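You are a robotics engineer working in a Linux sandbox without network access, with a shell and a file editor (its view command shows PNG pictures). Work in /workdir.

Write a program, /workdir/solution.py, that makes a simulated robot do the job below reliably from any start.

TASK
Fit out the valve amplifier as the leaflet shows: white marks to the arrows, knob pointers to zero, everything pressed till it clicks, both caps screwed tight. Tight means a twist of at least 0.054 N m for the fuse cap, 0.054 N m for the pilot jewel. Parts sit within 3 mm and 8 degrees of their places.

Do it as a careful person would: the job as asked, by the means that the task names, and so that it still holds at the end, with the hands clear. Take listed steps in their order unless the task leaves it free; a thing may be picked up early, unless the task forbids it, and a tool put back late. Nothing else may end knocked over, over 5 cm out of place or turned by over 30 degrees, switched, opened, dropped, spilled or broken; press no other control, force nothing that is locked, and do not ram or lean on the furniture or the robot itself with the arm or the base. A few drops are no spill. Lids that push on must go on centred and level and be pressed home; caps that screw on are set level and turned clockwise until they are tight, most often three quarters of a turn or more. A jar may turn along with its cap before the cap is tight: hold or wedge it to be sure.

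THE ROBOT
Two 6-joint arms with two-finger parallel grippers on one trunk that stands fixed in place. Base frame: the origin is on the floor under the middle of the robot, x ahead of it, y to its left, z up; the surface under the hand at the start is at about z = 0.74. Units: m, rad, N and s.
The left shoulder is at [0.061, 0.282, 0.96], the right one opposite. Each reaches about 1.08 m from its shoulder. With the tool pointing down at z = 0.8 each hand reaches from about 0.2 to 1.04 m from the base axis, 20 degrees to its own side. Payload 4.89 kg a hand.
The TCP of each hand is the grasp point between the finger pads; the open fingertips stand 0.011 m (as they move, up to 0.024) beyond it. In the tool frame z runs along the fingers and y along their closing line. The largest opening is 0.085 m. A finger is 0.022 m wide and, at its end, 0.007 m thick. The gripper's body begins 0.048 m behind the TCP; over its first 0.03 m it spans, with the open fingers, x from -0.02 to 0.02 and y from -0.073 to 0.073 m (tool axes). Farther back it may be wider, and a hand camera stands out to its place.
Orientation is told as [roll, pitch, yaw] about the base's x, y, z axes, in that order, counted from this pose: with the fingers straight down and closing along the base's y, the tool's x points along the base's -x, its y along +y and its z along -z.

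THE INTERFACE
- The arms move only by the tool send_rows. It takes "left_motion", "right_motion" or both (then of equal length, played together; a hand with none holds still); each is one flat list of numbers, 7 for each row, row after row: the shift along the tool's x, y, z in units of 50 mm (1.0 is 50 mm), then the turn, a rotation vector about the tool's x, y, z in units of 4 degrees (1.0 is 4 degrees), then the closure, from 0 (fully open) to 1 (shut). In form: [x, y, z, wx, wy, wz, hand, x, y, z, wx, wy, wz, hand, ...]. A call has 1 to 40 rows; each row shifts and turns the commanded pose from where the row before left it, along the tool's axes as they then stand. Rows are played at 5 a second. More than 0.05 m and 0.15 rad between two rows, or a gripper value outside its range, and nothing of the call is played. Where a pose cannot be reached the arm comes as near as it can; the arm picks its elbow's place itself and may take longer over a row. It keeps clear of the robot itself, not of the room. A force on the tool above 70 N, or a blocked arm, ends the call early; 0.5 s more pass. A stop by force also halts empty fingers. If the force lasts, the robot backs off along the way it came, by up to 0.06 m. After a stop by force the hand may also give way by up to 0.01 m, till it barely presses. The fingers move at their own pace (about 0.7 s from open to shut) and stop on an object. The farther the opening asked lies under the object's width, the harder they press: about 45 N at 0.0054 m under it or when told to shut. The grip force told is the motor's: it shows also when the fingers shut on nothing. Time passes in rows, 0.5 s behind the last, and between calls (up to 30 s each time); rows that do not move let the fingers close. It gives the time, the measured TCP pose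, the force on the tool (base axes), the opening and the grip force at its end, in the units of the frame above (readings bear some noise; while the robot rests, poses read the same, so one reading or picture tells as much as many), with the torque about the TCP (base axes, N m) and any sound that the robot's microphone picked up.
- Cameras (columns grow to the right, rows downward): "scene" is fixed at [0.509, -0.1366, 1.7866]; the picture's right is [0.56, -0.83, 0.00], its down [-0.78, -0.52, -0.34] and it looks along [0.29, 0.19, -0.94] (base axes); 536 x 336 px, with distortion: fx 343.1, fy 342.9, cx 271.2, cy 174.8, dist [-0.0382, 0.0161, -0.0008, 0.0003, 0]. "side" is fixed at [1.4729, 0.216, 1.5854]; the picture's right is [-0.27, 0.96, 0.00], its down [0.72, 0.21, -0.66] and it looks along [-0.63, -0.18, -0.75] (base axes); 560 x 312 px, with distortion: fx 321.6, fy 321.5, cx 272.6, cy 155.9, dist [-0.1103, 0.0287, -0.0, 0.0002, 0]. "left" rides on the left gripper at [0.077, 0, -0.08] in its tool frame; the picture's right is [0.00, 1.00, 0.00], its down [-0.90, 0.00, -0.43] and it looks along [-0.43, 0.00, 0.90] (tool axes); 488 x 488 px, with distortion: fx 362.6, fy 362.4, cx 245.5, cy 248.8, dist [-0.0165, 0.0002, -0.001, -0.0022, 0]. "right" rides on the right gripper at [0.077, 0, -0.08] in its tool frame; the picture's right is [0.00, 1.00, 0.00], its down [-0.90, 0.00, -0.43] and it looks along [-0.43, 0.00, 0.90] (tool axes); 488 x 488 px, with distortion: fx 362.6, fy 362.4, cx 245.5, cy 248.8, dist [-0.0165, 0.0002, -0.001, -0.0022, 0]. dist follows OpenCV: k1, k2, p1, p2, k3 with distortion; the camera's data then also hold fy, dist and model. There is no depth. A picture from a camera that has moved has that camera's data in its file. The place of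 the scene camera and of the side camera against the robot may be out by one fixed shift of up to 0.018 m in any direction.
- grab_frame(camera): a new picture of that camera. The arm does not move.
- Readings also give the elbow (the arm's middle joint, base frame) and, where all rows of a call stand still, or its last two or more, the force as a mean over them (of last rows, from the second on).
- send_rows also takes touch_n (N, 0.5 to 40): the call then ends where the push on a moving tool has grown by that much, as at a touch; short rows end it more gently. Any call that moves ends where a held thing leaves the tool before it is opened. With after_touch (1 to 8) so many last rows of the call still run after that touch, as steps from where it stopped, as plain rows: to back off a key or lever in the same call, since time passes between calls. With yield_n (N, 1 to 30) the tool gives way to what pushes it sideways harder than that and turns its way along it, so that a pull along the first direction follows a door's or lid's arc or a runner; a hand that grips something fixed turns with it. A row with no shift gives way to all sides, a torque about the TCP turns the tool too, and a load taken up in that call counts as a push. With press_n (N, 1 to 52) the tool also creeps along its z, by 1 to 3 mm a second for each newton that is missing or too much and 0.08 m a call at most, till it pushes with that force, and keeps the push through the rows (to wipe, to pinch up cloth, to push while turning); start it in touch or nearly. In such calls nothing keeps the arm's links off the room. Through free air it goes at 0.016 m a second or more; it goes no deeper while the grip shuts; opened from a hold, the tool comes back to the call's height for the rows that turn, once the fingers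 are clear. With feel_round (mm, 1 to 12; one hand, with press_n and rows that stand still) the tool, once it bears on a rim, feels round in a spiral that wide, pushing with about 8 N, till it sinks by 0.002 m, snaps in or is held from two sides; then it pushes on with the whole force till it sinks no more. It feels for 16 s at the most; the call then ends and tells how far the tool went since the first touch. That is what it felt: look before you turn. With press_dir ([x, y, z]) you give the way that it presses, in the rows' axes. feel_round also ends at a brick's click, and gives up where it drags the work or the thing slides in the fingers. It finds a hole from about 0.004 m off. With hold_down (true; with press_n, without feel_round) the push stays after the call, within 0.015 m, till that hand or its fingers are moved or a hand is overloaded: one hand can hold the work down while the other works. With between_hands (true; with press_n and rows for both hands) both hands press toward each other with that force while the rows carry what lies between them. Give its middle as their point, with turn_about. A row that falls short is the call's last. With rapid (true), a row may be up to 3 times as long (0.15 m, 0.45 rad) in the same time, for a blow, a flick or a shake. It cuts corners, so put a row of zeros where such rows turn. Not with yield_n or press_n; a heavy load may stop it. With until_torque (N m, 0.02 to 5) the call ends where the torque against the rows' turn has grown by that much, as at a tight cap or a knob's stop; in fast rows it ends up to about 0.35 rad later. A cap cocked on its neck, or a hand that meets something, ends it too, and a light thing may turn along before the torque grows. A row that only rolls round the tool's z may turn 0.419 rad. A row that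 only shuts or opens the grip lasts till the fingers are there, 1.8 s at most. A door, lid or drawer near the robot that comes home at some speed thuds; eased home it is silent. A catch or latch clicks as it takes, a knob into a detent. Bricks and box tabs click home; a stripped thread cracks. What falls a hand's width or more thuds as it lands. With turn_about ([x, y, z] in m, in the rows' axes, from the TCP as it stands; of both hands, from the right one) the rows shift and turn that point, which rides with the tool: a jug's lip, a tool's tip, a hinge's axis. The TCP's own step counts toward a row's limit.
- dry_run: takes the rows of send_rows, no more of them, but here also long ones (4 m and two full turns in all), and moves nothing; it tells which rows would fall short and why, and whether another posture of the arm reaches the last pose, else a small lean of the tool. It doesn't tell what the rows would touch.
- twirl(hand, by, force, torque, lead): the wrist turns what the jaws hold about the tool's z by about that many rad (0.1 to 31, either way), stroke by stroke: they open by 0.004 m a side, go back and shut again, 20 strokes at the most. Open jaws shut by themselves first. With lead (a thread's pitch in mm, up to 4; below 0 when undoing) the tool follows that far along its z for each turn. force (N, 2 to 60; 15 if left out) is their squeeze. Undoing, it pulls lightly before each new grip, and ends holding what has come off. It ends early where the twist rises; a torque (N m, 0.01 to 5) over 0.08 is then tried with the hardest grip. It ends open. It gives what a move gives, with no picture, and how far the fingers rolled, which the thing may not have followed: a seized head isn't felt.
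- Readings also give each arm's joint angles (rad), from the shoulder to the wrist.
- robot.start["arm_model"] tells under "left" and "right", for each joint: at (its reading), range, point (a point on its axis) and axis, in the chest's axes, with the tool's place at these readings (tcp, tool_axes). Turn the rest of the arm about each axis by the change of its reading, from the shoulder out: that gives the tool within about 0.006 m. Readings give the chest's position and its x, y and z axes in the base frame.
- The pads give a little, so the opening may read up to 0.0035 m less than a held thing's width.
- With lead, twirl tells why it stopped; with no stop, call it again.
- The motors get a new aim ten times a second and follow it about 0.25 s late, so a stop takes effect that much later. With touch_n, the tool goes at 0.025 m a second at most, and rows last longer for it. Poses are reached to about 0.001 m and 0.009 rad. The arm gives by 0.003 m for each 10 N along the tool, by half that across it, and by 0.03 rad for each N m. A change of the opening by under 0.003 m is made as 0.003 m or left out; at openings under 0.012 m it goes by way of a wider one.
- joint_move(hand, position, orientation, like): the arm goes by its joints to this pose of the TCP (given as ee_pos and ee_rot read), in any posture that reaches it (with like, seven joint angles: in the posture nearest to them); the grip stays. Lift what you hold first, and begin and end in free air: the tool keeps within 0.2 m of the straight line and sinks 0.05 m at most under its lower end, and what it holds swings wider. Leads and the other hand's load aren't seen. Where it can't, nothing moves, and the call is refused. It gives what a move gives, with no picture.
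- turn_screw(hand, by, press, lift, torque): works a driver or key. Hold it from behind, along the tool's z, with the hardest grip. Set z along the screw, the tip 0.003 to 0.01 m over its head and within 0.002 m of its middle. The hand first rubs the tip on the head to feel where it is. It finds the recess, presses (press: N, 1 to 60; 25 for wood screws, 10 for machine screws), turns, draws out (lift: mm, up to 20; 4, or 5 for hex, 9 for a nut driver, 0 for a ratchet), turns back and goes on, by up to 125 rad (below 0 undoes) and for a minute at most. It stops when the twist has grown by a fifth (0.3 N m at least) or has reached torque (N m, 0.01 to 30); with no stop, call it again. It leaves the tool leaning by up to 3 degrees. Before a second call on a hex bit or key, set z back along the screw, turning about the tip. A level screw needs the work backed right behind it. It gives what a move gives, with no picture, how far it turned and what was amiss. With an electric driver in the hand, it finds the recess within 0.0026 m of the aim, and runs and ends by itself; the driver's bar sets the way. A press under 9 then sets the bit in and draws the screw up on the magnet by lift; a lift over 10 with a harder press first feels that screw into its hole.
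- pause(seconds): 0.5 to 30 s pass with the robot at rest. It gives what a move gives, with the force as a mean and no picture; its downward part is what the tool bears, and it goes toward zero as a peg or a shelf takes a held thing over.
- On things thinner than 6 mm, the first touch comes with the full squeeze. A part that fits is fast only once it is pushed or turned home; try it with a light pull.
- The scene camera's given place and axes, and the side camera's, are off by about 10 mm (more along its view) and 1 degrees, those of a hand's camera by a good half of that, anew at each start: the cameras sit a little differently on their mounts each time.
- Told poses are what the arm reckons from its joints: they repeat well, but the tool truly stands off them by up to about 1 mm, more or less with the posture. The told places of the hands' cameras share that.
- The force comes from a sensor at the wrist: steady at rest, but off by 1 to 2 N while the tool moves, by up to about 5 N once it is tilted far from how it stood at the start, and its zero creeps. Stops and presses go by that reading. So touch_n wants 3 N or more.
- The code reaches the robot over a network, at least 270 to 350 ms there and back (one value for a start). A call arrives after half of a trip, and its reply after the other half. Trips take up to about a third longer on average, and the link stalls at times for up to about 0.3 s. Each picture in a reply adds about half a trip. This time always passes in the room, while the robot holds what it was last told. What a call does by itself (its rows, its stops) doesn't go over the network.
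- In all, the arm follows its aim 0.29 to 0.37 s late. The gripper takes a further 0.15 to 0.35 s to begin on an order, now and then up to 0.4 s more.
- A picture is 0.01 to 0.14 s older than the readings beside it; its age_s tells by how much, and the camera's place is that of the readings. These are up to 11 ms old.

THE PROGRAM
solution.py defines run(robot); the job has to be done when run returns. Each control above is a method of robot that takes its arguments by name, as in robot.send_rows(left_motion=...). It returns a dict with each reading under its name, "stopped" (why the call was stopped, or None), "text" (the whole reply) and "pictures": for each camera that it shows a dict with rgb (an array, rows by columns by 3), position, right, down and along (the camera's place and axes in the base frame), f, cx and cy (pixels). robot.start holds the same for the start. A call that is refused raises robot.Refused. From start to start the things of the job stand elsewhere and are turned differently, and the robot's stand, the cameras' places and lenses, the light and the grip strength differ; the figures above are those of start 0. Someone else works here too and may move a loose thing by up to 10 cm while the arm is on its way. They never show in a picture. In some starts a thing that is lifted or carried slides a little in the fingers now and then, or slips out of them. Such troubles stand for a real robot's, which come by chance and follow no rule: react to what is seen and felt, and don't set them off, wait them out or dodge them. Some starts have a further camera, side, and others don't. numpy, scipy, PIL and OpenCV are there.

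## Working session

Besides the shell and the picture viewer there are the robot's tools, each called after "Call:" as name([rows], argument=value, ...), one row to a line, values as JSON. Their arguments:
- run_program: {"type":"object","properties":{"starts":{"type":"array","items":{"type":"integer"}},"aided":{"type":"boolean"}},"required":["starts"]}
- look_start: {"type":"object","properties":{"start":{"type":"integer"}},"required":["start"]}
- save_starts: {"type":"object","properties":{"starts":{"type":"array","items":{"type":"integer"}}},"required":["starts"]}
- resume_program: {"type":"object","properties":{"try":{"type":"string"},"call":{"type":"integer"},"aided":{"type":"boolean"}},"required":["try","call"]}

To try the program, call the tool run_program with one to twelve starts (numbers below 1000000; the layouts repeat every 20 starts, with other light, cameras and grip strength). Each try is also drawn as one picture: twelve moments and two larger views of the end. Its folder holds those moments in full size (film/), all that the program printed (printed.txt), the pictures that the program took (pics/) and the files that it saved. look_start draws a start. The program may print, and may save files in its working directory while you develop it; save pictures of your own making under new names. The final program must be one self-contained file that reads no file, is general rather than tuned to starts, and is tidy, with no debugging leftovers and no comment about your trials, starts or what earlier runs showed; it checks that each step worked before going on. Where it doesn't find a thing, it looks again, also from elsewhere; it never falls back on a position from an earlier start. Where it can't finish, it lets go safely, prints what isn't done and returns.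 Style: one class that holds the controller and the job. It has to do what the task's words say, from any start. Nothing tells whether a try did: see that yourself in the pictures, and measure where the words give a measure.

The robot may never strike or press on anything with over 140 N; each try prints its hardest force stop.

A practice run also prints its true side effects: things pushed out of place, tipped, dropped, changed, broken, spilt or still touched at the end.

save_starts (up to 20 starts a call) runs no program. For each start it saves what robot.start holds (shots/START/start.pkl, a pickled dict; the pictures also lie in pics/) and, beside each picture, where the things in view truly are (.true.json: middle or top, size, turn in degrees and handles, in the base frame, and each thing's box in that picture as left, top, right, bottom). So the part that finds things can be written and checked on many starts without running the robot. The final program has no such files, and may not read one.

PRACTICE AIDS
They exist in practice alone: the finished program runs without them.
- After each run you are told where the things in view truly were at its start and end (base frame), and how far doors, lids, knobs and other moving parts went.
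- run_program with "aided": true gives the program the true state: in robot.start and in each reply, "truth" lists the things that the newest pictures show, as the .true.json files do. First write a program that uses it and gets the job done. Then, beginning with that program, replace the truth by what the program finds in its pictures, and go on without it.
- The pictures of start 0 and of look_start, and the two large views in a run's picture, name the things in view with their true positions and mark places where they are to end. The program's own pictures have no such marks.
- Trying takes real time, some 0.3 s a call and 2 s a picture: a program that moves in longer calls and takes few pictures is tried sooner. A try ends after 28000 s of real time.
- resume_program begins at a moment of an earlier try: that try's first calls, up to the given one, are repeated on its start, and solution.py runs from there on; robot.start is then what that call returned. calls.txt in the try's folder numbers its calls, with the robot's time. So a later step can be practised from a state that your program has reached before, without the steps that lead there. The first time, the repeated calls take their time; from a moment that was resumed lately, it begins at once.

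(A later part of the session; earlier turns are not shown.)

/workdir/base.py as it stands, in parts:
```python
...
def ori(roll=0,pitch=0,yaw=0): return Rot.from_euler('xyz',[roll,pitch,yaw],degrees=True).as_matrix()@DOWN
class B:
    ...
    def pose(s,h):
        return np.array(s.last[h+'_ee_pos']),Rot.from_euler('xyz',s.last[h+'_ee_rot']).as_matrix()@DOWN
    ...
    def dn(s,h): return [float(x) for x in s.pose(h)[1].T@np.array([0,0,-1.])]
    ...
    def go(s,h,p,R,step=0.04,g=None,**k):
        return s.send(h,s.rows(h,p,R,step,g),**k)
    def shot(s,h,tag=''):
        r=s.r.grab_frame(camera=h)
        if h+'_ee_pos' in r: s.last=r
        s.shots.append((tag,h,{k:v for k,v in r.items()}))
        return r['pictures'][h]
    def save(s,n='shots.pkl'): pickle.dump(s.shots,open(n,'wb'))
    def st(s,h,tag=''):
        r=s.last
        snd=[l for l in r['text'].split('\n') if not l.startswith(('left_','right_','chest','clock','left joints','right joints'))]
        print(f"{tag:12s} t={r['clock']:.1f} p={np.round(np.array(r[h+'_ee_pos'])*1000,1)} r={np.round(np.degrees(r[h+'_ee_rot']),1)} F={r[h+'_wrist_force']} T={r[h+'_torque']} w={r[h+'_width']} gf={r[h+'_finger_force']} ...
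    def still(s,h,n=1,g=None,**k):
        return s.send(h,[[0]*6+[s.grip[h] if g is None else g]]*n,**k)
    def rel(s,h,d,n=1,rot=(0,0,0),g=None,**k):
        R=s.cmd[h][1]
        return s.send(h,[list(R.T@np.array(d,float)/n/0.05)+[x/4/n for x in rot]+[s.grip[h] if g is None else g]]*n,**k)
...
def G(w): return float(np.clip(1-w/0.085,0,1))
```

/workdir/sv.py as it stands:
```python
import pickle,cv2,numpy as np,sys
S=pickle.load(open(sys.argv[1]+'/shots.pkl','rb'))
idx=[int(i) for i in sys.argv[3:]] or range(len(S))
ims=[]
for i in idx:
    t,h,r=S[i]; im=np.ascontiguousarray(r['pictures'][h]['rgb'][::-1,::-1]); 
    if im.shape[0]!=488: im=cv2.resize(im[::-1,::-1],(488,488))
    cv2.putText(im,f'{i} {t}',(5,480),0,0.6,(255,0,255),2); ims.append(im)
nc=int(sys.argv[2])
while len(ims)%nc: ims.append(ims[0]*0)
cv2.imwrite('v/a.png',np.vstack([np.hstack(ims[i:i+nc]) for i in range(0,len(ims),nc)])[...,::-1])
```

View /workdir/v/a.png

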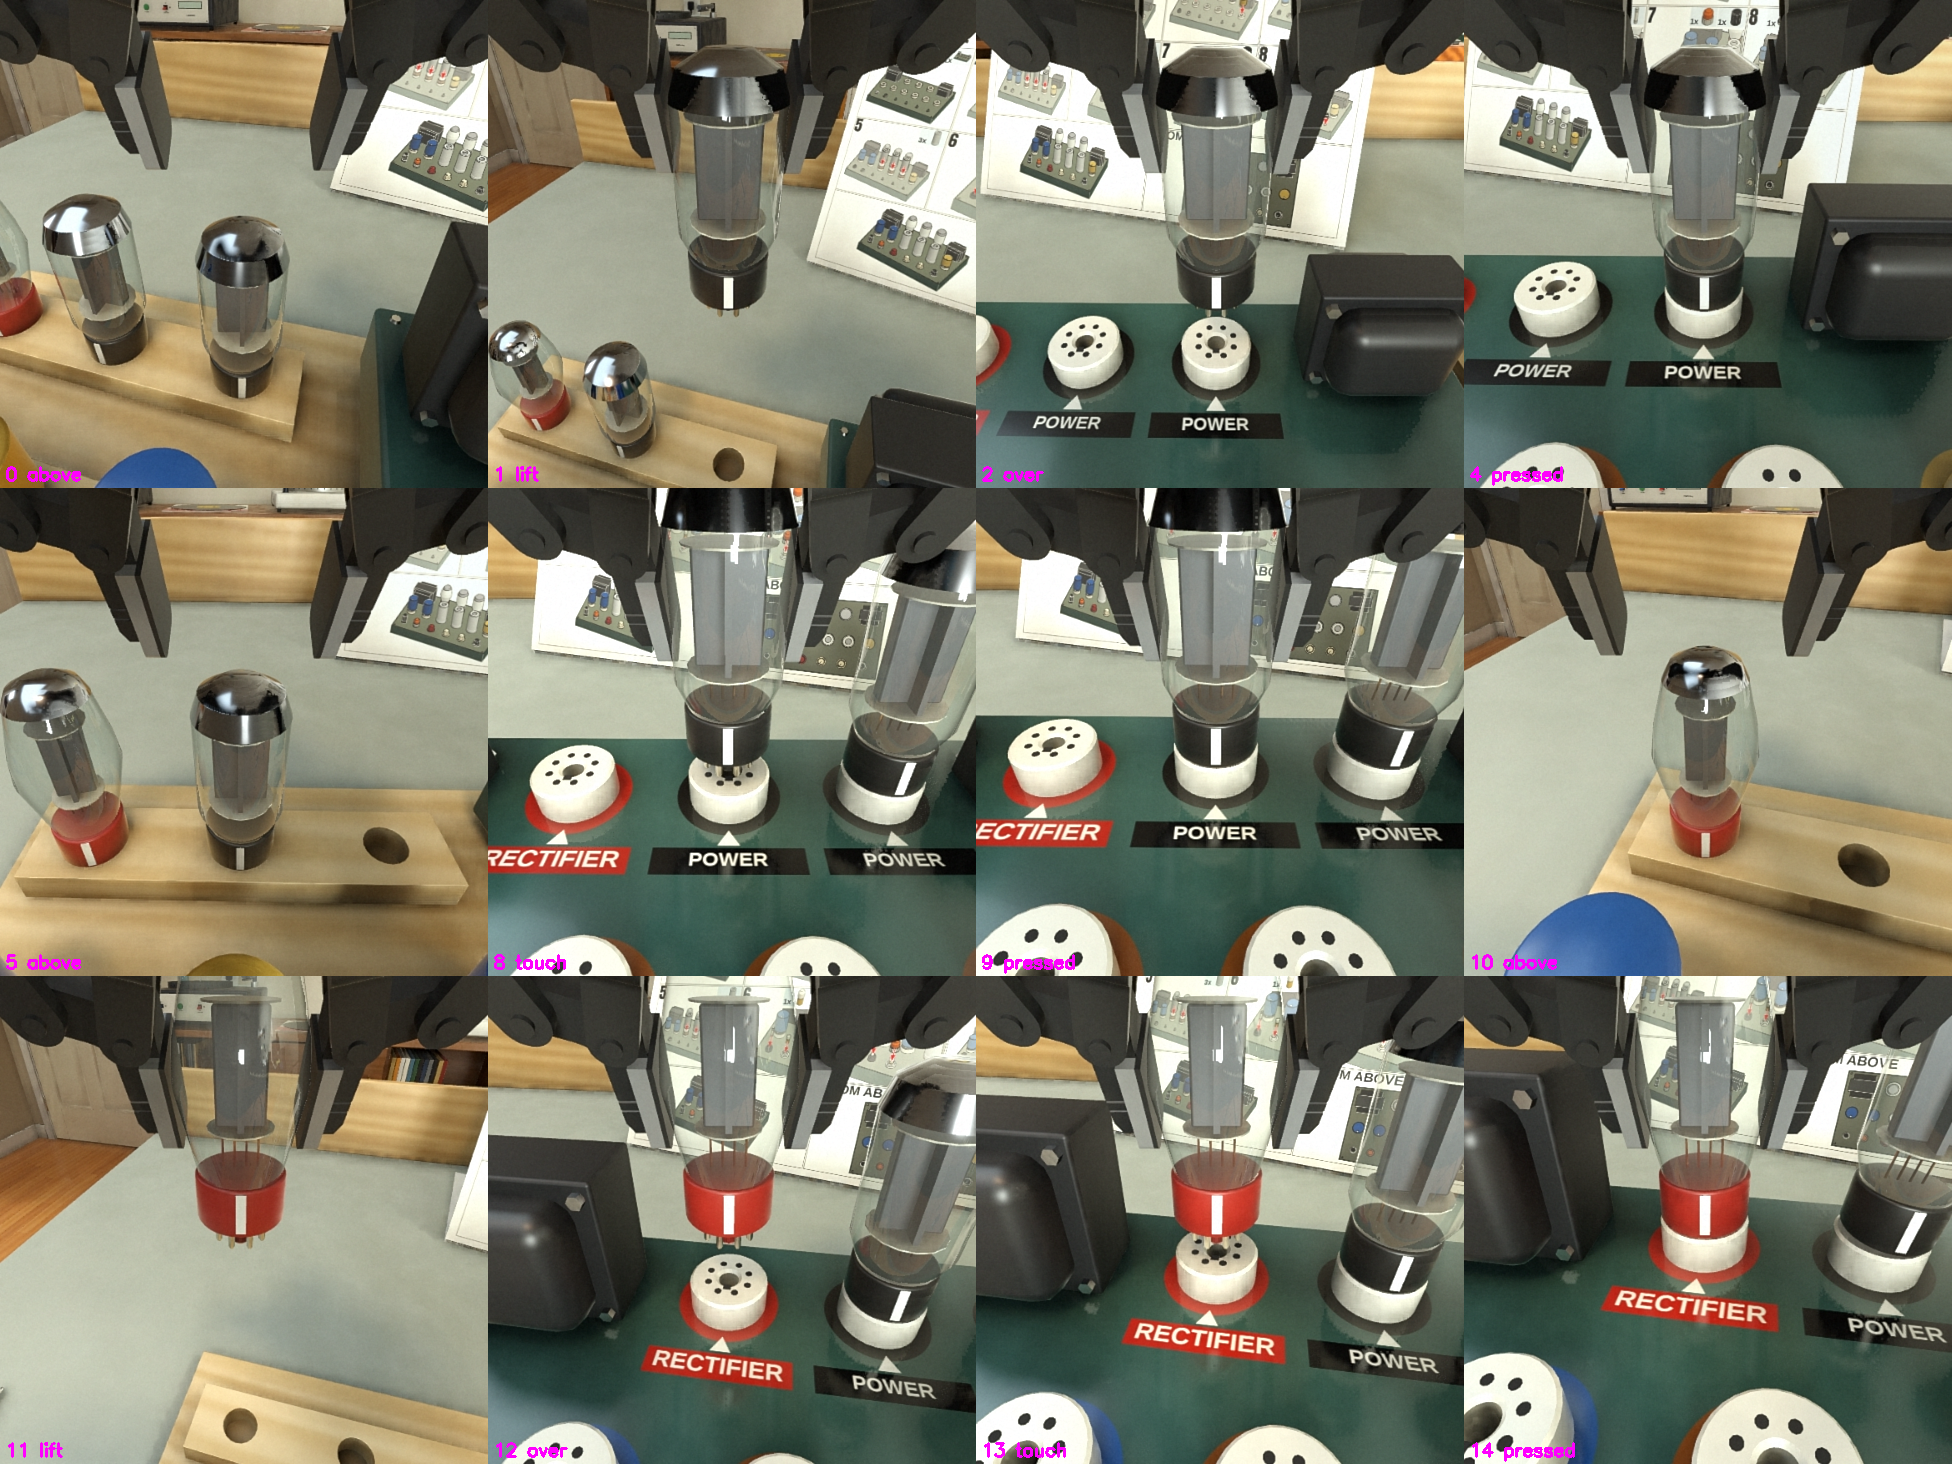

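```bash
cd /workdir; cat >> base.py <<'E'
def goto(b,h,p,R,g=None,step=0.04):
    for i in range(3):
        b.go(h,p,R,step,g)
        P,Q=b.pose(h)
        if b.last['stopped'] or 'out of reach' in b.last['text']: b.st(h,'!!!'); return
        if np.linalg.norm(P-p)<0.0012 and np.linalg.norm(Rot.from_matrix(Q.T@R).as_rotvec())<0.008: return
        print('   resync',(P-p)*1000); b.cmd[h]=(P,Q)
def tr(b,*names):
    r=b.r.grab_frame(camera='scene')
    print('    TRUE',' | '.join(f"{t['name'][:7]} {np.round(np.array(t['centre'])*1000).astype(int)} {t['yaw']:.0f} {t['tilt']}" for t in r['truth'] if any(n in t['name'] for n in names)))
E
cat > x3.py <<'E'
def fit(b,h,name,src,yaw,w,tilt,dst,dz,force,lift=0.16,dyaw=0,via=None,shots=True):
    src=np.array(src); R=ori(0,-tilt,yaw)
    P=b.pose(h)[0]
    goto(b,h,[min(src[0],0.86),src[1],0.97],R,g=G(w+0.014))
    goto(b,h,src+[0,0,0.05],R); b.shot(h,name+' above')
    goto(b,h,src,R)
    b.still(h,1,g=1); b.st(h,name+' grip')
    b.rel(h,[0,0,0.03],2)
    R=ori(0,-tilt,dyaw); z=src[2]+dz
    b.go(h,[min(src[0],0.87),src[1],src[2]+lift],ori(0,-tilt,yaw)); b.shot(h,name+' lift')
    if via: b.go(h,via,R)
    b.go(h,[dst[0]-0.05,dst[1],z+0.045],R)
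    goto(b,h,[dst[0],dst[1],z+0.022],R); b.st(h,'over'); b.shot(h,name+' over')
    b.rel(h,[0,0,-0.03],15,touch_n=3); b.st(h,'touch')
    for f in force:
        b.still(h,8,press_n=f,press_dir=b.dn(h)); b.st(h,f'press{f}')
        if 'snap' in b.last['text'] or 'click' in b.last['text']: break
    b.shot(h,name+' pressed')
    return w
def letgo(b,h,w,name,probe=False):
    if probe:
        b.still(h,2); b.st(h,'still')
        b.rel(h,[0,0,0.002],1); b.st(h,'up2')
    b.still(h,1,g=G(w+0.007)); b.st(h,'open')
    if probe: b.rel(h,[0,0,0.002],1); b.st(h,'up2')
    b.rel(h,[-0.0,0,0.03],2); b.st(h,'up30'); b.cmd[h]=b.pose(h)
    b.rel(h,[-0.05,0,0.04],2); tr(b,name[:4])
def run(robot):
    b=B(robot); h='left'
    for k,a in enumerate([('rect',(0.925,0.405,0.828),15,0.041,25,(0.918,0.075),0.047,(12,22,28),0.16,0,(0.85,0.12,0.985)),
              ('power',(0.925,0.265,0.841),15,0.036,30,(0.918,-0.05),0.047,(12,22,28),0.16,0,(0.85,0.12,0.995)),
              ('power',(0.925,0.335,0.841),1,0.036,30,(0.918,0.012),0.047,(12,22,28),0.16,0,(0.85,0.12,0.995)),
              ('input',(0.84,0.335,0.808),-6,0.034,25,(0.838,-0.13),0.047,(12,22,28),0.10,0,(0.80,0.2,0.93)),
              ('can',(0.84,0.265,0.82),-11,0.034,15,(0.838,0.11),0.047,(12,22,28),0.10,0,None),
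              ('can',(0.84,0.405,0.82),-22,0.034,15,(0.838,0.17),0.047,(12,22,28),0.10,0,None)]):
        w=fit(b,h,*a); letgo(b,h,w,a[0],k==0)
    goto(b,h,[0.7,0.33,1.0],ori()); h='right'
    for y,yaw,d in ((-0.225,-5,0.05),(-0.295,-23,-0.01),(-0.365,-23,-0.07)):
        w=fit(b,h,'preamp',(0.925,y,0.824),yaw,0.029,12,(0.838,d),0.047,(12,22,28),0.11,0,(0.79,-0.2,0.95)); letgo(b,h,w,'prea')
    for y,d in ((-0.225,0.05),(-0.295,-0.01),(-0.365,-0.07)):
        src=np.array((0.84,y,0.83)); R=ori(0,-15,0)
        goto(b,h,src+[0,0,0.13],R,g=G(0.05)); goto(b,h,src+[0,0,0.05],R); b.shot(h,'shield above'); goto(b,h,src,R)
        b.still(h,1,g=1); b.st(h,'grip'); b.rel(h,[0,0,0.15],4); b.shot(h,'shield lift')
        goto(b,h,[0.838,d,0.968],R); b.shot(h,'shield over')
        b.rel(h,[0,0,-0.10],25,touch_n=3); b.st(h,'touch')
        for f in (6,12,22):
            b.still(h,8,press_n=f,press_dir=b.dn(h)); b.st(h,f'press{f}')
            if 'snap' in b.last['text'] or 'click' in b.last['text']: break
        b.shot(h,'shield pressed'); letgo(b,h,0.036,'valve sh')
    goto(b,h,[0.7,-0.33,1.0],ori())
    tr(b,'')
    b.save()
E
cat base.py x3.py > solution.py
```

```text
(no output)
```

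Call:
run_program(starts=[0], aided=true)

```text
start 0: the program ran to its end; ended at 430 s after 260 calls; force stops 0; side effects: none; picture: runs/007_start0/film.png
truly, at the start (base frame, m): mains fuse middle [0.758, 0.335, 0.765], turned -90.0 degrees; rectifier valve middle [0.925, 0.405, 0.802], turned -75.0 degrees; power valve middle [0.925, 0.265, 0.802], turned -75.0 degrees; power valve middle [0.925, 0.335, 0.802], turned -89.0 degrees; can capacitor middle [0.84, 0.265, 0.787], turned -101.0 degrees; can capacitor middle [0.84, 0.405, 0.787], turned -112.0 degrees; input transformer middle [0.84, 0.335, 0.78], turned -96.0 degrees; preamp valve middle [0.925, -0.225, 0.791], turned -95.0 degrees; preamp valve middle [0.925, -0.295, 0.791], turned -113.0 degrees; preamp valve middle [0.925, -0.365, 0.791], turned -113.0 degrees; valve shield middle [0.84, -0.225, 0.791], turned -90.0 degrees; valve shield middle [0.84, -0.295, 0.791], turned -90.0 degrees; valve shield middle [0.84, -0.365, 0.791], turned -90.0 degrees; pilot bulb middle [0.758, 0.265, 0.763], turned -90.0 degrees; fuse cap middle [0.69, 0.37, 0.762], turned -90.0 degrees; pilot jewel middle [0.69, 0.3, 0.764], turned -90.0 degrees
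truly, at the end (base frame, m): rectifier valve middle [1.072, 0.119, 0.759], turned -76.0 degrees; power valve middle [0.918, -0.05, 0.848], turned -90.0 degrees; power valve middle [0.918, 0.012, 0.848], turned -91.0 degrees; can capacitor middle [0.839, 0.11, 0.834], turned -89.0 degrees; can capacitor middle [0.839, 0.17, 0.834], turned -91.0 degrees; input transformer middle [0.838, -0.13, 0.827], turned -90.0 degrees; preamp valve middle [0.838, 0.05, 0.837], turned -90.0 degrees; preamp valve middle [0.838, -0.01, 0.837], turned -90.0 degrees; preamp valve middle [0.838, -0.07, 0.837], turned -90.0 degrees; valve shield middle [0.838, 0.05, 0.84], turned -90.0 degrees; valve shield middle [0.838, -0.01, 0.84], turned -90.0 degrees; valve shield middle [0.838, -0.07, 0.84], turned -90.0 degrees; pilot bulb middle [0.759, 0.265, 0.763], turned -90.0 degrees; fuse cap middle [0.691, 0.37, 0.762], turned -90.0 degrees; pilot jewel middle [0.691, 0.3, 0.764], turned -90.0 degrees; red pointer knob middle [0.76, -0.365, 0.759], turned -65.0 degrees
.0] w=0.0437 gf=0.1 []
up30         t=388.4 p=[839.5 -10.1 894.9] r=[ -0.1 -15.    0. ] F=[0.4, 0.0, -0.9] T=[-0.03, -0.03, -0.02] w=0.0437 gf=0.0 []
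    TRUE rectifi [1072  119  759] -76 84 | power v [918 -50 848] -90 0 | power v [918  12 848] -91 0 | preamp  [838  50 837] -90 0 | preamp  [838 -10 837] -90 0 | preamp  [838 -70 837] -90 0 | valve s [838  50 840] -90 0 | valve s [838 -10 840] -90 0 | valve s [ 840 -365  791] -90 0
   resync [-0.7  0.3 -1.3]
grip         t=400.3 p=[ 840.2 -364.7  830.4] r=[ -0.1 -15.1   0.1] F=[0.4, -0.1, 0.3] T=[0.0, 0.06, 0.01] w=0.0364 gf=44.3 []
STOP stopped in row 21 (right hand): the force on the tool changed by as much as was asked; the commanded pose now lies on the row's line, as far along as the tool got
touch        t=410.9 p=[839.5 -69.7 891.3] r=[ -0.2 -15.2   0.1] F=[-0.7, -0.3, 0.5] T=[-0.03, 0.14, -0.01] w=0.0364 gf=43.5 ["stopped in row 21 (right hand): the force on the tool changed by as much as was asked; the commanded pose now lies on the row's line, as far along as the tool got"]
press6       t=413.6 p=[838.9 -69.5 879.8] r=[ -0.2 -15.1   0.1] F=[-1.1, -1.1, 5.9] T=[-0.04, 0.08, -0.01] w=0.0364 gf=44.3 []
press12      t=416.1 p=[838.8 -69.5 879.6] r=[ -0.2 -15.2   0.1] F=[-1.7, -1.2, 12.1] T=[-0.07, 0.12, 0.0] w=0.0364 gf=44.1 []
press22      t=418.8 p=[838.3 -69.9 878.6] r=[ -0.1 -15.3   0.1] F=[-8.7, -2.4, 21.4] T=[-0.09, 0.16, 0.02] w=0.0364 gf=44.1 ['heard: snap']
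open         t=421.8 p=[838.  -70.  878.6] r=[  0.  -15.5   0.1] F=[0.5, 0.1, -0.4] T=[-0.04, 0.01, 0.01] w=0.0437 gf=0.0 []
up30         t=423.2 p=[839.4 -70.  896.2] r=[ -0.3 -15.1   0.2] F=[0.5, 0.1, -0.7] T=[-0.04, 0.01, -0.01] w=0.0437 gf=0.0 []
    TRUE rectifi [1072  119  759] -76 84 | power v [918 -50 848] -90 0 | power v [918  12 848] -91 0 | preamp  [838  50 837] -90 0 | preamp  [838 -10 837] -90 0 | preamp  [838 -70 837] -90 0 | valve s [838  50 840] -90 0 | valve s [838 -10 840] -90 0 | valve s [838 -70 840] -90 0
   resync [-1.1  0.4 -0.5]
    TRUE rectifi [1072  119  759] -76 84 | power v [918 -50 848] -90 0 | power v [918  12 848] -91 0 | can cap [839 110 834] -89 2 | can cap [839 170 834] -91 1 | input t [ 838 -130  827] -90 0 | preamp  [838  50 837] -90 0 | preamp  [838 -10 837] -90 0 | preamp  [838 -70 837] -90 0 | valve s [838  50 840] -90 0 | valve s [838 -10 840] -90 0 | valve s [838 -70 840] -90 0 | pilot b [759 265 763] -90 0 | fuse ca [691 370 762] -90 0 | pilot j [691 300 764] -90 0 | red poi [ 760 -365  759] -65 0
```

```bash
cd /workdir; cat runs/007_start0/printed.txt | grep -v '^STOP stopped in row.*as much as was asked' | sed 's/\["stopped in row.*/TOUCH/; s/ T=\[[^]]*\]//' | head -112
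```

```text
   resync [-0.3  0.2  2.6]
   resync [-0.1  0.2  2.6]
   resync [0.1 0.3 2.1]
rect grip    t=10.6 p=[925.6 404.7 832.8] r=[ -0.6 -25.1  15.2] F=[-1.8, 2.2, 16.7] w=0.0421 gf=43.8 []
   resync [  1.   -1.9 -15.7]
   resync [ 1.1 -0.6 -1.6]
over         t=22.8 p=[918.4  75.3 897.4] r=[  0.  -24.8  -0.1] F=[0.3, 1.0, -1.1] w=0.0411 gf=43.5 []
touch        t=26.4 p=[918.6  75.3 880.8] r=[  0.  -24.8  -0.1] F=[1.1, 1.1, 0.8] w=0.0411 gf=43.7 TOUCH
press12      t=29.1 p=[918.6  75.1 880.7] r=[  0.  -25.1  -0.1] F=[0.4, 1.4, 11.5] w=0.0411 gf=43.5 []
press22      t=31.7 p=[918.9  75.2 880.6] r=[ -0.1 -25.6   0. ] F=[0.8, 3.2, 21.4] w=0.0421 gf=44.6 []
press28      t=34.3 p=[919.3  75.2 880.6] r=[ -0.3 -25.9   0.1] F=[2.0, 1.8, 26.9] w=0.0421 gf=44.5 []
still        t=36.2 p=[919.4  75.2 880.6] r=[ -0.3 -25.9   0.1] F=[2.2, 1.7, 26.9] w=0.0421 gf=43.9 []
up2          t=37.4 p=[919.6  75.2 880.6] r=[ -0.3 -25.9   0.1] F=[2.2, 1.3, 24.3] w=0.0421 gf=43.8 []
open         t=39.5 p=[920.3  75.8 879.5] r=[ -0.3 -25.8   0.1] F=[0.5, 1.0, 0.2] w=0.0489 gf=0.0 ['heard: thud']
up2          t=40.7 p=[918.4  75.3 866.5] r=[ -0.2 -25.2   0.1] F=[0.5, 1.3, 0.4] w=0.0489 gf=0.0 []
up30         t=42.2 p=[918.6  74.8 896. ] r=[ -0.2 -25.1   0.1] F=[0.5, 1.5, -0.2] w=0.0484 gf=0.0 []
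    TRUE rectifi [1072  119  759] -76 84
   resync [1.  0.5 0.5]
power grip   t=53.7 p=[924.7 264.8 840.2] r=[  0.1 -30.2  15. ] F=[0.6, 1.7, 0.2] w=0.0369 gf=44.2 []
   resync [-1.8  0.6 -1.5]
over         t=64.2 p=[918.4 -50.6 910.2] r=[ -0.1 -30.    0. ] F=[0.5, 1.2, -1.1] w=0.0369 gf=44.5 []
touch        t=67.5 p=[917.7 -50.2 896.8] r=[ -0.1 -29.9   0. ] F=[0.1, 1.4, 0.1] w=0.0369 gf=44.4 TOUCH
press12      t=70.1 p=[917.3 -50.7 890.9] r=[  0.3 -30.1  -0.2] F=[-2.6, 2.1, 10.3] w=0.0369 gf=44.9 []
press22      t=72.7 p=[917.1 -50.8 886.1] r=[  0.1 -30.6  -0.1] F=[-4.0, 3.3, 21.3] w=0.0369 gf=44.3 ['heard: snap']
open         t=75.7 p=[917.  -50.8 886. ] r=[  0.1 -30.7  -0.1] F=[0.4, 1.8, -0.3] w=0.0432 gf=0.0 []
up30         t=77.1 p=[919.  -50.8 900.9] r=[  0.3 -30.   -0.2] F=[0.8, 1.4, -0.3] w=0.0432 gf=0.2 []
    TRUE power v [917 -50 848] -90 0 | power v [926 335 802] -89 0
power grip   t=88.1 p=[924.7 335.4 841.1] r=[  0.1 -30.    1.1] F=[1.0, 1.0, 0.8] w=0.0369 gf=44.9 []
over         t=97.3 p=[917.7  12.2 909.8] r=[ -0.1 -30.   -0.1] F=[0.0, 1.2, 0.2] w=0.0369 gf=45.1 []
touch        t=100.4 p=[917.3  11.8 898.1] r=[ -0.2 -29.9   0. ] F=[0.3, 0.8, 0.4] w=0.0369 gf=44.6 TOUCH
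press12      t=103.0 p=[917.   11.9 891.9] r=[ -0.3 -29.9   0. ] F=[-2.7, 0.8, 10.1] w=0.0369 gf=44.8 []
press22      t=105.6 p=[916.6  11.6 886.9] r=[ -0.1 -30.4  -0.1] F=[-3.6, 1.6, 22.2] w=0.0369 gf=45.0 ['heard: snap']
open         t=108.6 p=[916.5  11.6 886.9] r=[  0.  -30.5  -0.1] F=[0.5, 1.3, 0.3] w=0.0437 gf=0.0 []
up30         t=110.0 p=[917.6  12.4 901.3] r=[ -0.3 -30.1   0.1] F=[0.8, 1.5, 0.0] w=0.0437 gf=0.0 []
    TRUE power v [918 -50 848] -90 0 | power v [918  12 848] -91 0
   resync [-0.4 -0.7  2.3]
input grip   t=122.0 p=[840.  335.4 807.7] r=[  0.3 -24.9  -6.3] F=[0.5, 0.9, 0.7] w=0.0343 gf=45.1 []
   resync [-0.7  0.5 -1.6]
over         t=132.9 p=[ 838.  -130.7  877.6] r=[  0.1 -25.1  -0.2] F=[0.3, 1.6, -0.9] w=0.0343 gf=45.1 []
touch        t=136.1 p=[ 838.  -130.2  865.2] r=[  0.1 -24.9  -0.2] F=[-0.9, 0.9, 0.2] w=0.0343 gf=44.2 TOUCH
press12      t=138.6 p=[ 837.2 -130.5  855.2] r=[  0.2 -25.   -0.2] F=[-5.6, 3.5, 11.1] w=0.0343 gf=44.3 []
press22      t=141.2 p=[ 836.8 -130.6  854.2] r=[  0.3 -25.2  -0.2] F=[-9.3, 4.2, 20.3] w=0.0343 gf=44.9 ['heard: snap']
open         t=144.2 p=[ 836.8 -130.6  854.2] r=[  0.3 -25.3  -0.2] F=[0.1, 1.2, 0.3] w=0.0411 gf=0.1 []
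up30         t=145.6 p=[ 839.  -130.2  870.7] r=[  0.  -24.8  -0.1] F=[0.2, 0.8, -0.5] w=0.0411 gf=0.1 []
    TRUE input t [ 837 -130  827] -90 0
   resync [-1.6  0.2 -0.4]
can grip     t=158.3 p=[839.3 265.4 821.1] r=[  0.3 -15.  -11. ] F=[0.3, 1.0, 0.2] w=0.0343 gf=44.8 []
over         t=165.1 p=[838.7 109.8 888.6] r=[  0.2 -15.   -0.1] F=[0.2, 0.7, -0.5] w=0.0343 gf=45.0 []
touch        t=168.0 p=[838.1 109.8 878.8] r=[  0.3 -14.8   0.3] F=[-0.3, 0.5, -0.2] w=0.0343 gf=45.6 TOUCH
press12      t=170.6 p=[837.1 109.3 877.4] r=[  0.2 -14.8   0.4] F=[-4.2, 0.6, 10.0] w=0.0343 gf=44.4 []
press22      t=173.2 p=[838.2 109.5 867.1] r=[  0.2 -15.2   0.3] F=[-6.9, 1.3, 20.7] w=0.0343 gf=44.9 ['heard: snap']
open         t=175.8 p=[838.9 110.  866.1] r=[  0.2 -15.3   0.3] F=[0.2, 0.7, 0.3] w=0.0408 gf=0.1 []
up30         t=177.2 p=[838.6 109.8 884.9] r=[ -0.1 -14.8   0.4] F=[0.4, 0.8, -0.4] w=0.0408 gf=0.0 []
    TRUE can cap [839 110 834] -89 2 | can cap [840 405 787] -112 0
   resync [ 0.7 -0.2  1.7]
can grip     t=189.3 p=[839.2 404.8 819.8] r=[  0.1 -14.7 -21.8] F=[0.1, 0.6, 0.4] w=0.0343 gf=44.5 []
over         t=196.6 p=[838.7 169.8 888.3] r=[  0.1 -14.7  -0.2] F=[-0.1, 0.3, -0.8] w=0.0343 gf=45.0 []
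touch        t=199.6 p=[838.3 170.1 877.7] r=[  0.1 -14.7  -0.2] F=[0.2, 0.4, -0.7] w=0.0343 gf=45.3 TOUCH
press12      t=202.2 p=[837.5 169.4 871. ] r=[  0.  -14.5  -0.2] F=[-3.2, -0.1, 9.7] w=0.0343 gf=44.7 []
press22      t=204.9 p=[837.4 169.3 865.7] r=[  0.1 -14.9  -0.2] F=[-7.7, 1.3, 22.1] w=0.0343 gf=44.5 ['heard: snap']
open         t=208.0 p=[837.4 169.4 865.8] r=[  0.1 -15.   -0.2] F=[0.2, 0.7, -0.1] w=0.0408 gf=0.0 []
up30         t=209.4 p=[838.1 169.9 883.7] r=[  0.1 -15.   -0.2] F=[0.2, 0.6, -0.5] w=0.0408 gf=0.1 []
    TRUE can cap [839 110 834] -89 2 | can cap [838 170 834] -91 1
   resync [0.6 1.5 0.5]
preamp grip  t=223.0 p=[ 925.4 -225.4  823.9] r=[  0.2 -12.2  -5.1] F=[0.4, 0.2, 0.2] w=0.0283 gf=44.7 []
   resync [ 0.1 -0.1  1.2]
over         t=233.4 p=[838.1  49.7 892.7] r=[  0.3 -12.1  -0.2] F=[0.1, 0.0, -0.2] w=0.0283 gf=44.9 []
touch        t=236.5 p=[838.   49.4 880.1] r=[  0.3 -12.1  -0.2] F=[0.4, -0.6, 0.5] w=0.0283 gf=44.4 TOUCH
press12      t=239.2 p=[838.4  49.4 874.5] r=[  0.1 -12.   -0.2] F=[-1.7, -1.5, 10.6] w=0.0283 gf=44.4 []
press22      t=241.8 p=[838.   49.5 869.8] r=[  0.1 -12.3  -0.2] F=[-3.8, -2.9, 21.2] w=0.0283 gf=44.8 ['heard: snap']
open         t=244.4 p=[838.5  50.  869.3] r=[  0.1 -12.4  -0.2] F=[0.0, -0.4, 0.2] w=0.0359 gf=0.0 []
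up30         t=245.9 p=[838.4  49.8 886. ] r=[ -0.2 -12.   -0.1] F=[0.1, -0.3, -0.4] w=0.0359 gf=0.1 []
    TRUE preamp  [838  50 837] -90 0 | preamp  [ 925 -295  791] -113 0 | preamp  [ 925 -365  791] -113 0
   resync [ 1.1  0.1 -0.5]
preamp grip  t=257.3 p=[ 925.8 -295.2  824.6] r=[  0.  -12.2 -23.2] F=[0.5, -0.1, 0.5] w=0.0283 gf=44.7 []
over         t=266.1 p=[838.5 -10.  893.3] r=[  0.1 -12.1  -0.2] F=[0.1, -0.4, -0.8] w=0.0283 gf=45.1 []
touch        t=269.1 p=[839.4 -10.7 881.9] r=[  0.  -12.   -0.1] F=[-0.4, -0.4, 0.3] w=0.0283 gf=45.4 TOUCH
press12      t=271.8 p=[838.9 -10.2 875.3] r=[ -0.2 -11.8  -0.1] F=[-3.2, -2.9, 10.7] w=0.0283 gf=44.9 []
press22      t=274.4 p=[838.9 -10.2 870.7] r=[ -0.2 -12.1  -0.1] F=[-6.7, -4.6, 22.0] w=0.0283 gf=44.8 ['heard: snap']
open         t=277.8 p=[838.9 -10.1 870.8] r=[ -0.3 -12.2  -0.1] F=[0.3, -0.1, 0.0] w=0.0359 gf=0.1 []
up30         t=279.2 p=[839.7  -9.8 887.7] r=[ -0.2 -12.2  -0.1] F=[0.4, -0.4, -0.5] w=0.0359 gf=0.2 []
    TRUE preamp  [838  50 837] -90 0 | preamp  [838 -10 837] -90 0 | preamp  [ 925 -365  791] -113 0
preamp grip  t=290.3 p=[ 924.7 -365.4  823.1] r=[  0.3 -12.  -23.2] F=[0.0, -0.1, 0.4] w=0.0283 gf=44.6 []
over         t=299.2 p=[837.5 -70.5 893.1] r=[  0.3 -11.9  -0.3] F=[-0.3, -0.1, -0.3] w=0.0283 gf=44.3 []
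touch        t=302.5 p=[837.6 -70.4 880. ] r=[  0.3 -11.8  -0.3] F=[-0.4, -0.6, 0.6] w=0.0283 gf=44.5 TOUCH
press12      t=305.1 p=[837.3 -70.2 873.9] r=[  0.3 -11.9  -0.3] F=[-2.0, -1.6, 11.2] w=0.0283 gf=44.9 []
press22      t=307.8 p=[837.5 -70.  869. ] r=[  0.3 -12.1  -0.3] F=[-4.7, -2.3, 21.6] w=0.0283 gf=44.6 ['heard: snap']
open         t=310.8 p=[837.4 -70.1 869. ] r=[  0.3 -12.2  -0.3] F=[-0.1, 0.1, 0.4] w=0.0359 gf=0.1 []
up30         t=312.2 p=[838.  -70.  885.4] r=[  0.3 -12.2  -0.3] F=[0.1, -0.4, -0.5] w=0.0359 gf=0.1 []
    TRUE preamp  [838  50 837] -90 0 | preamp  [838 -10 837] -90 0 | preamp  [838 -70 837] -90 0
   resync [ 0.4 -0.3  0.8]
grip         t=323.1 p=[ 840.1 -225.3  829.3] r=[ -0.1 -15.3   0.2] F=[0.5, 0.0, -0.1] w=0.0364 gf=45.4 []
   resync [-1.   0.5 -1.4]
touch        t=335.0 p=[838.6  49.9 889.8] r=[  0.2 -14.9   0.1] F=[0.2, -0.4, -0.4] w=0.0364 gf=44.5 TOUCH
press6       t=337.6 p=[838.6  49.8 878.8] r=[  0.1 -15.    0.1] F=[-1.6, -0.7, 4.7] w=0.0364 gf=44.8 []
press12      t=340.3 p=[838.7  50.  878.6] r=[  0.  -15.    0.1] F=[-2.2, -1.5, 11.3] w=0.0364 gf=44.6 []
press22      t=342.8 p=[838.1  49.5 877.7] r=[  0.  -15.2   0.1] F=[-6.0, -4.3, 20.8] w=0.0364 gf=44.7 ['heard: snap']
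open         t=345.9 p=[838.   49.4 877.7] r=[  0.  -15.3   0. ] F=[0.6, -0.3, 0.0] w=0.0437 gf=0.0 []
up30         t=347.4 p=[839.   50.  894.3] r=[  0.  -15.3   0. ] F=[0.5, -0.5, -0.8] w=0.0437 gf=0.0 []
    TRUE rectifi [1072  119  759] -76 84 | power v [918 -50 848] -90 0 | power v [918  12 848] -91 0 | preamp  [838  50 837] -90 0 | preamp  [838 -10 837] -90 0 | preamp  [838 -70 837] -90 0 | valve s [838  50 840] -90 0 | valve s [ 840 -295  791] -90 0 | valve s [ 840 -365  791] -90 0
   resync [1.3 1.2 0.3]
   resync [-0.2 -1.3 -0.3]
   resync [-1.2  0.5  0.5]
grip         t=363.6 p=[ 840.5 -294.9  830.1] r=[ -0.2 -15.    0.1] F=[0.5, -0.1, -0.1] w=0.0364 gf=44.0 []
   resync [ 0.2 -0.2 -1.6]
touch        t=376.2 p=[838.6 -10.  879.4] r=[  0.  -14.8   0. ] F=[-0.3, 0.0, 0.8] w=0.0364 gf=43.6 TOUCH
press6       t=378.7 p=[839.   -9.7 879.3] r=[ -0.1 -14.7   0. ] F=[-2.3, -1.3, 5.7] w=0.0364 gf=44.1 []
press12      t=381.4 p=[838.6  -9.8 879.1] r=[  0.  -14.9   0. ] F=[-1.8, -1.2, 11.3] w=0.0364 gf=44.4 []
press22      t=384.0 p=[838.2  -9.9 878.1] r=[ -0.1 -14.9   0. ] F=[-6.0, -3.6, 21.3] w=0.0364 gf=44.8 ['heard: snap']
open         t=387.0 p=[838.1  -9.9 878.1] r=[ -0.1 -15.    0. ] F=[0.3, 0.0, 0.0] w=0.0437 gf=0.1 []
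up30         t=388.4 p=[839.5 -10.1 894.9] r=[ -0.1 -15.    0. ] F=[0.4, 0.0, -0.9] w=0.0437 gf=0.0 []
    TRUE rectifi [1072  119  759] -76 84 | power v [918 -50 848] -90 0 | power v [918  12 848] -91 0 | preamp  [838  50 837] -90 0 | preamp  [838 -10 837] -90 0 | preamp  [838 -70 837] -90 0 | valve s [838  50 840] -90 0 | valve s [838 -10 840] -90 0 | valve s [ 840 -365  791] -90 0
```

```bash
cd /workdir; python3 sv.py runs/007_start0 4 0 1 2 3 13 14 17 18 24 26 37 38
```

```text
(no output)
```

View /workdir/v/a.png

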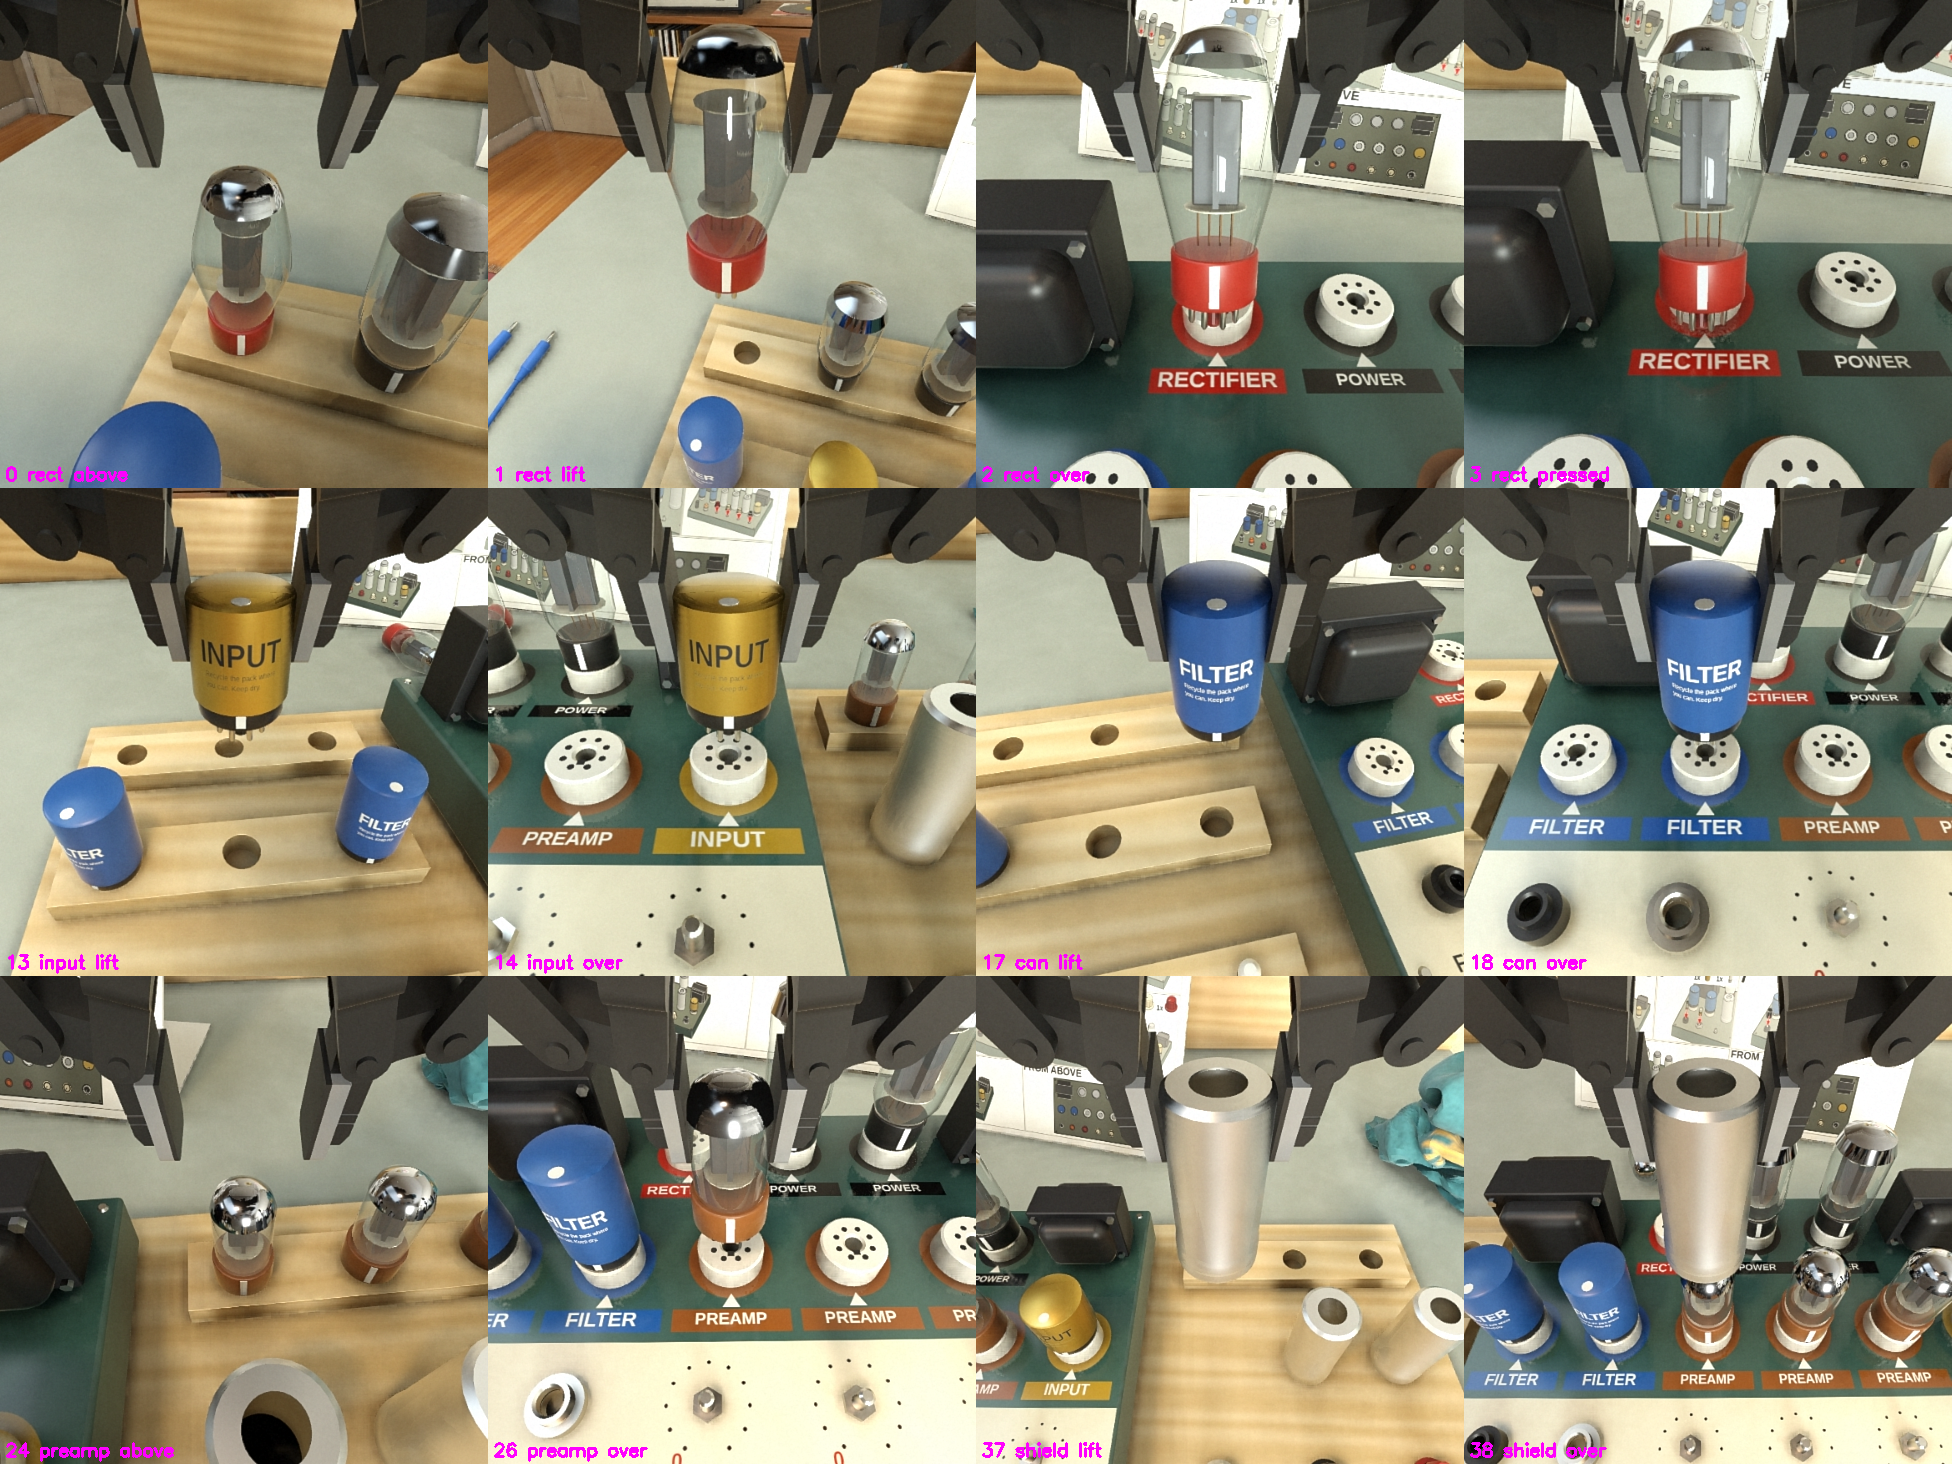

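```bash
cd /workdir; head -5 runs/007_start0/printed.txt; python3 - <<'E'
import cv2,glob,numpy as np
print(sorted(glob.glob('runs/007_start0/film/*')))
E
```

```text
   resync [-0.3  0.2  2.6]
   resync [-0.1  0.2  2.6]
   resync [0.1 0.3 2.1]
rect grip    t=10.6 p=[925.6 404.7 832.8] r=[ -0.6 -25.1  15.2] F=[-1.8, 2.2, 16.7] T=[-1.05, 0.13, -0.18] w=0.0421 gf=43.8 []
   resync [  1.   -1.9 -15.7]
['runs/007_start0/film/00_0s.png', 'runs/007_start0/film/01_34s.png', 'runs/007_start0/film/02_55s.png', 'runs/007_start0/film/03_84s.png', 'runs/007_start0/film/04_118s.png', 'runs/007_start0/film/05_147s.png', 'runs/007_start0/film/06_189s.png', 'runs/007_start0/film/07_223s.png', 'runs/007_start0/film/08_296s.png', 'runs/007_start0/film/09_388s.png', 'runs/007_start0/film/10_411s.png', 'runs/007_start0/film/11_430s.png']
```

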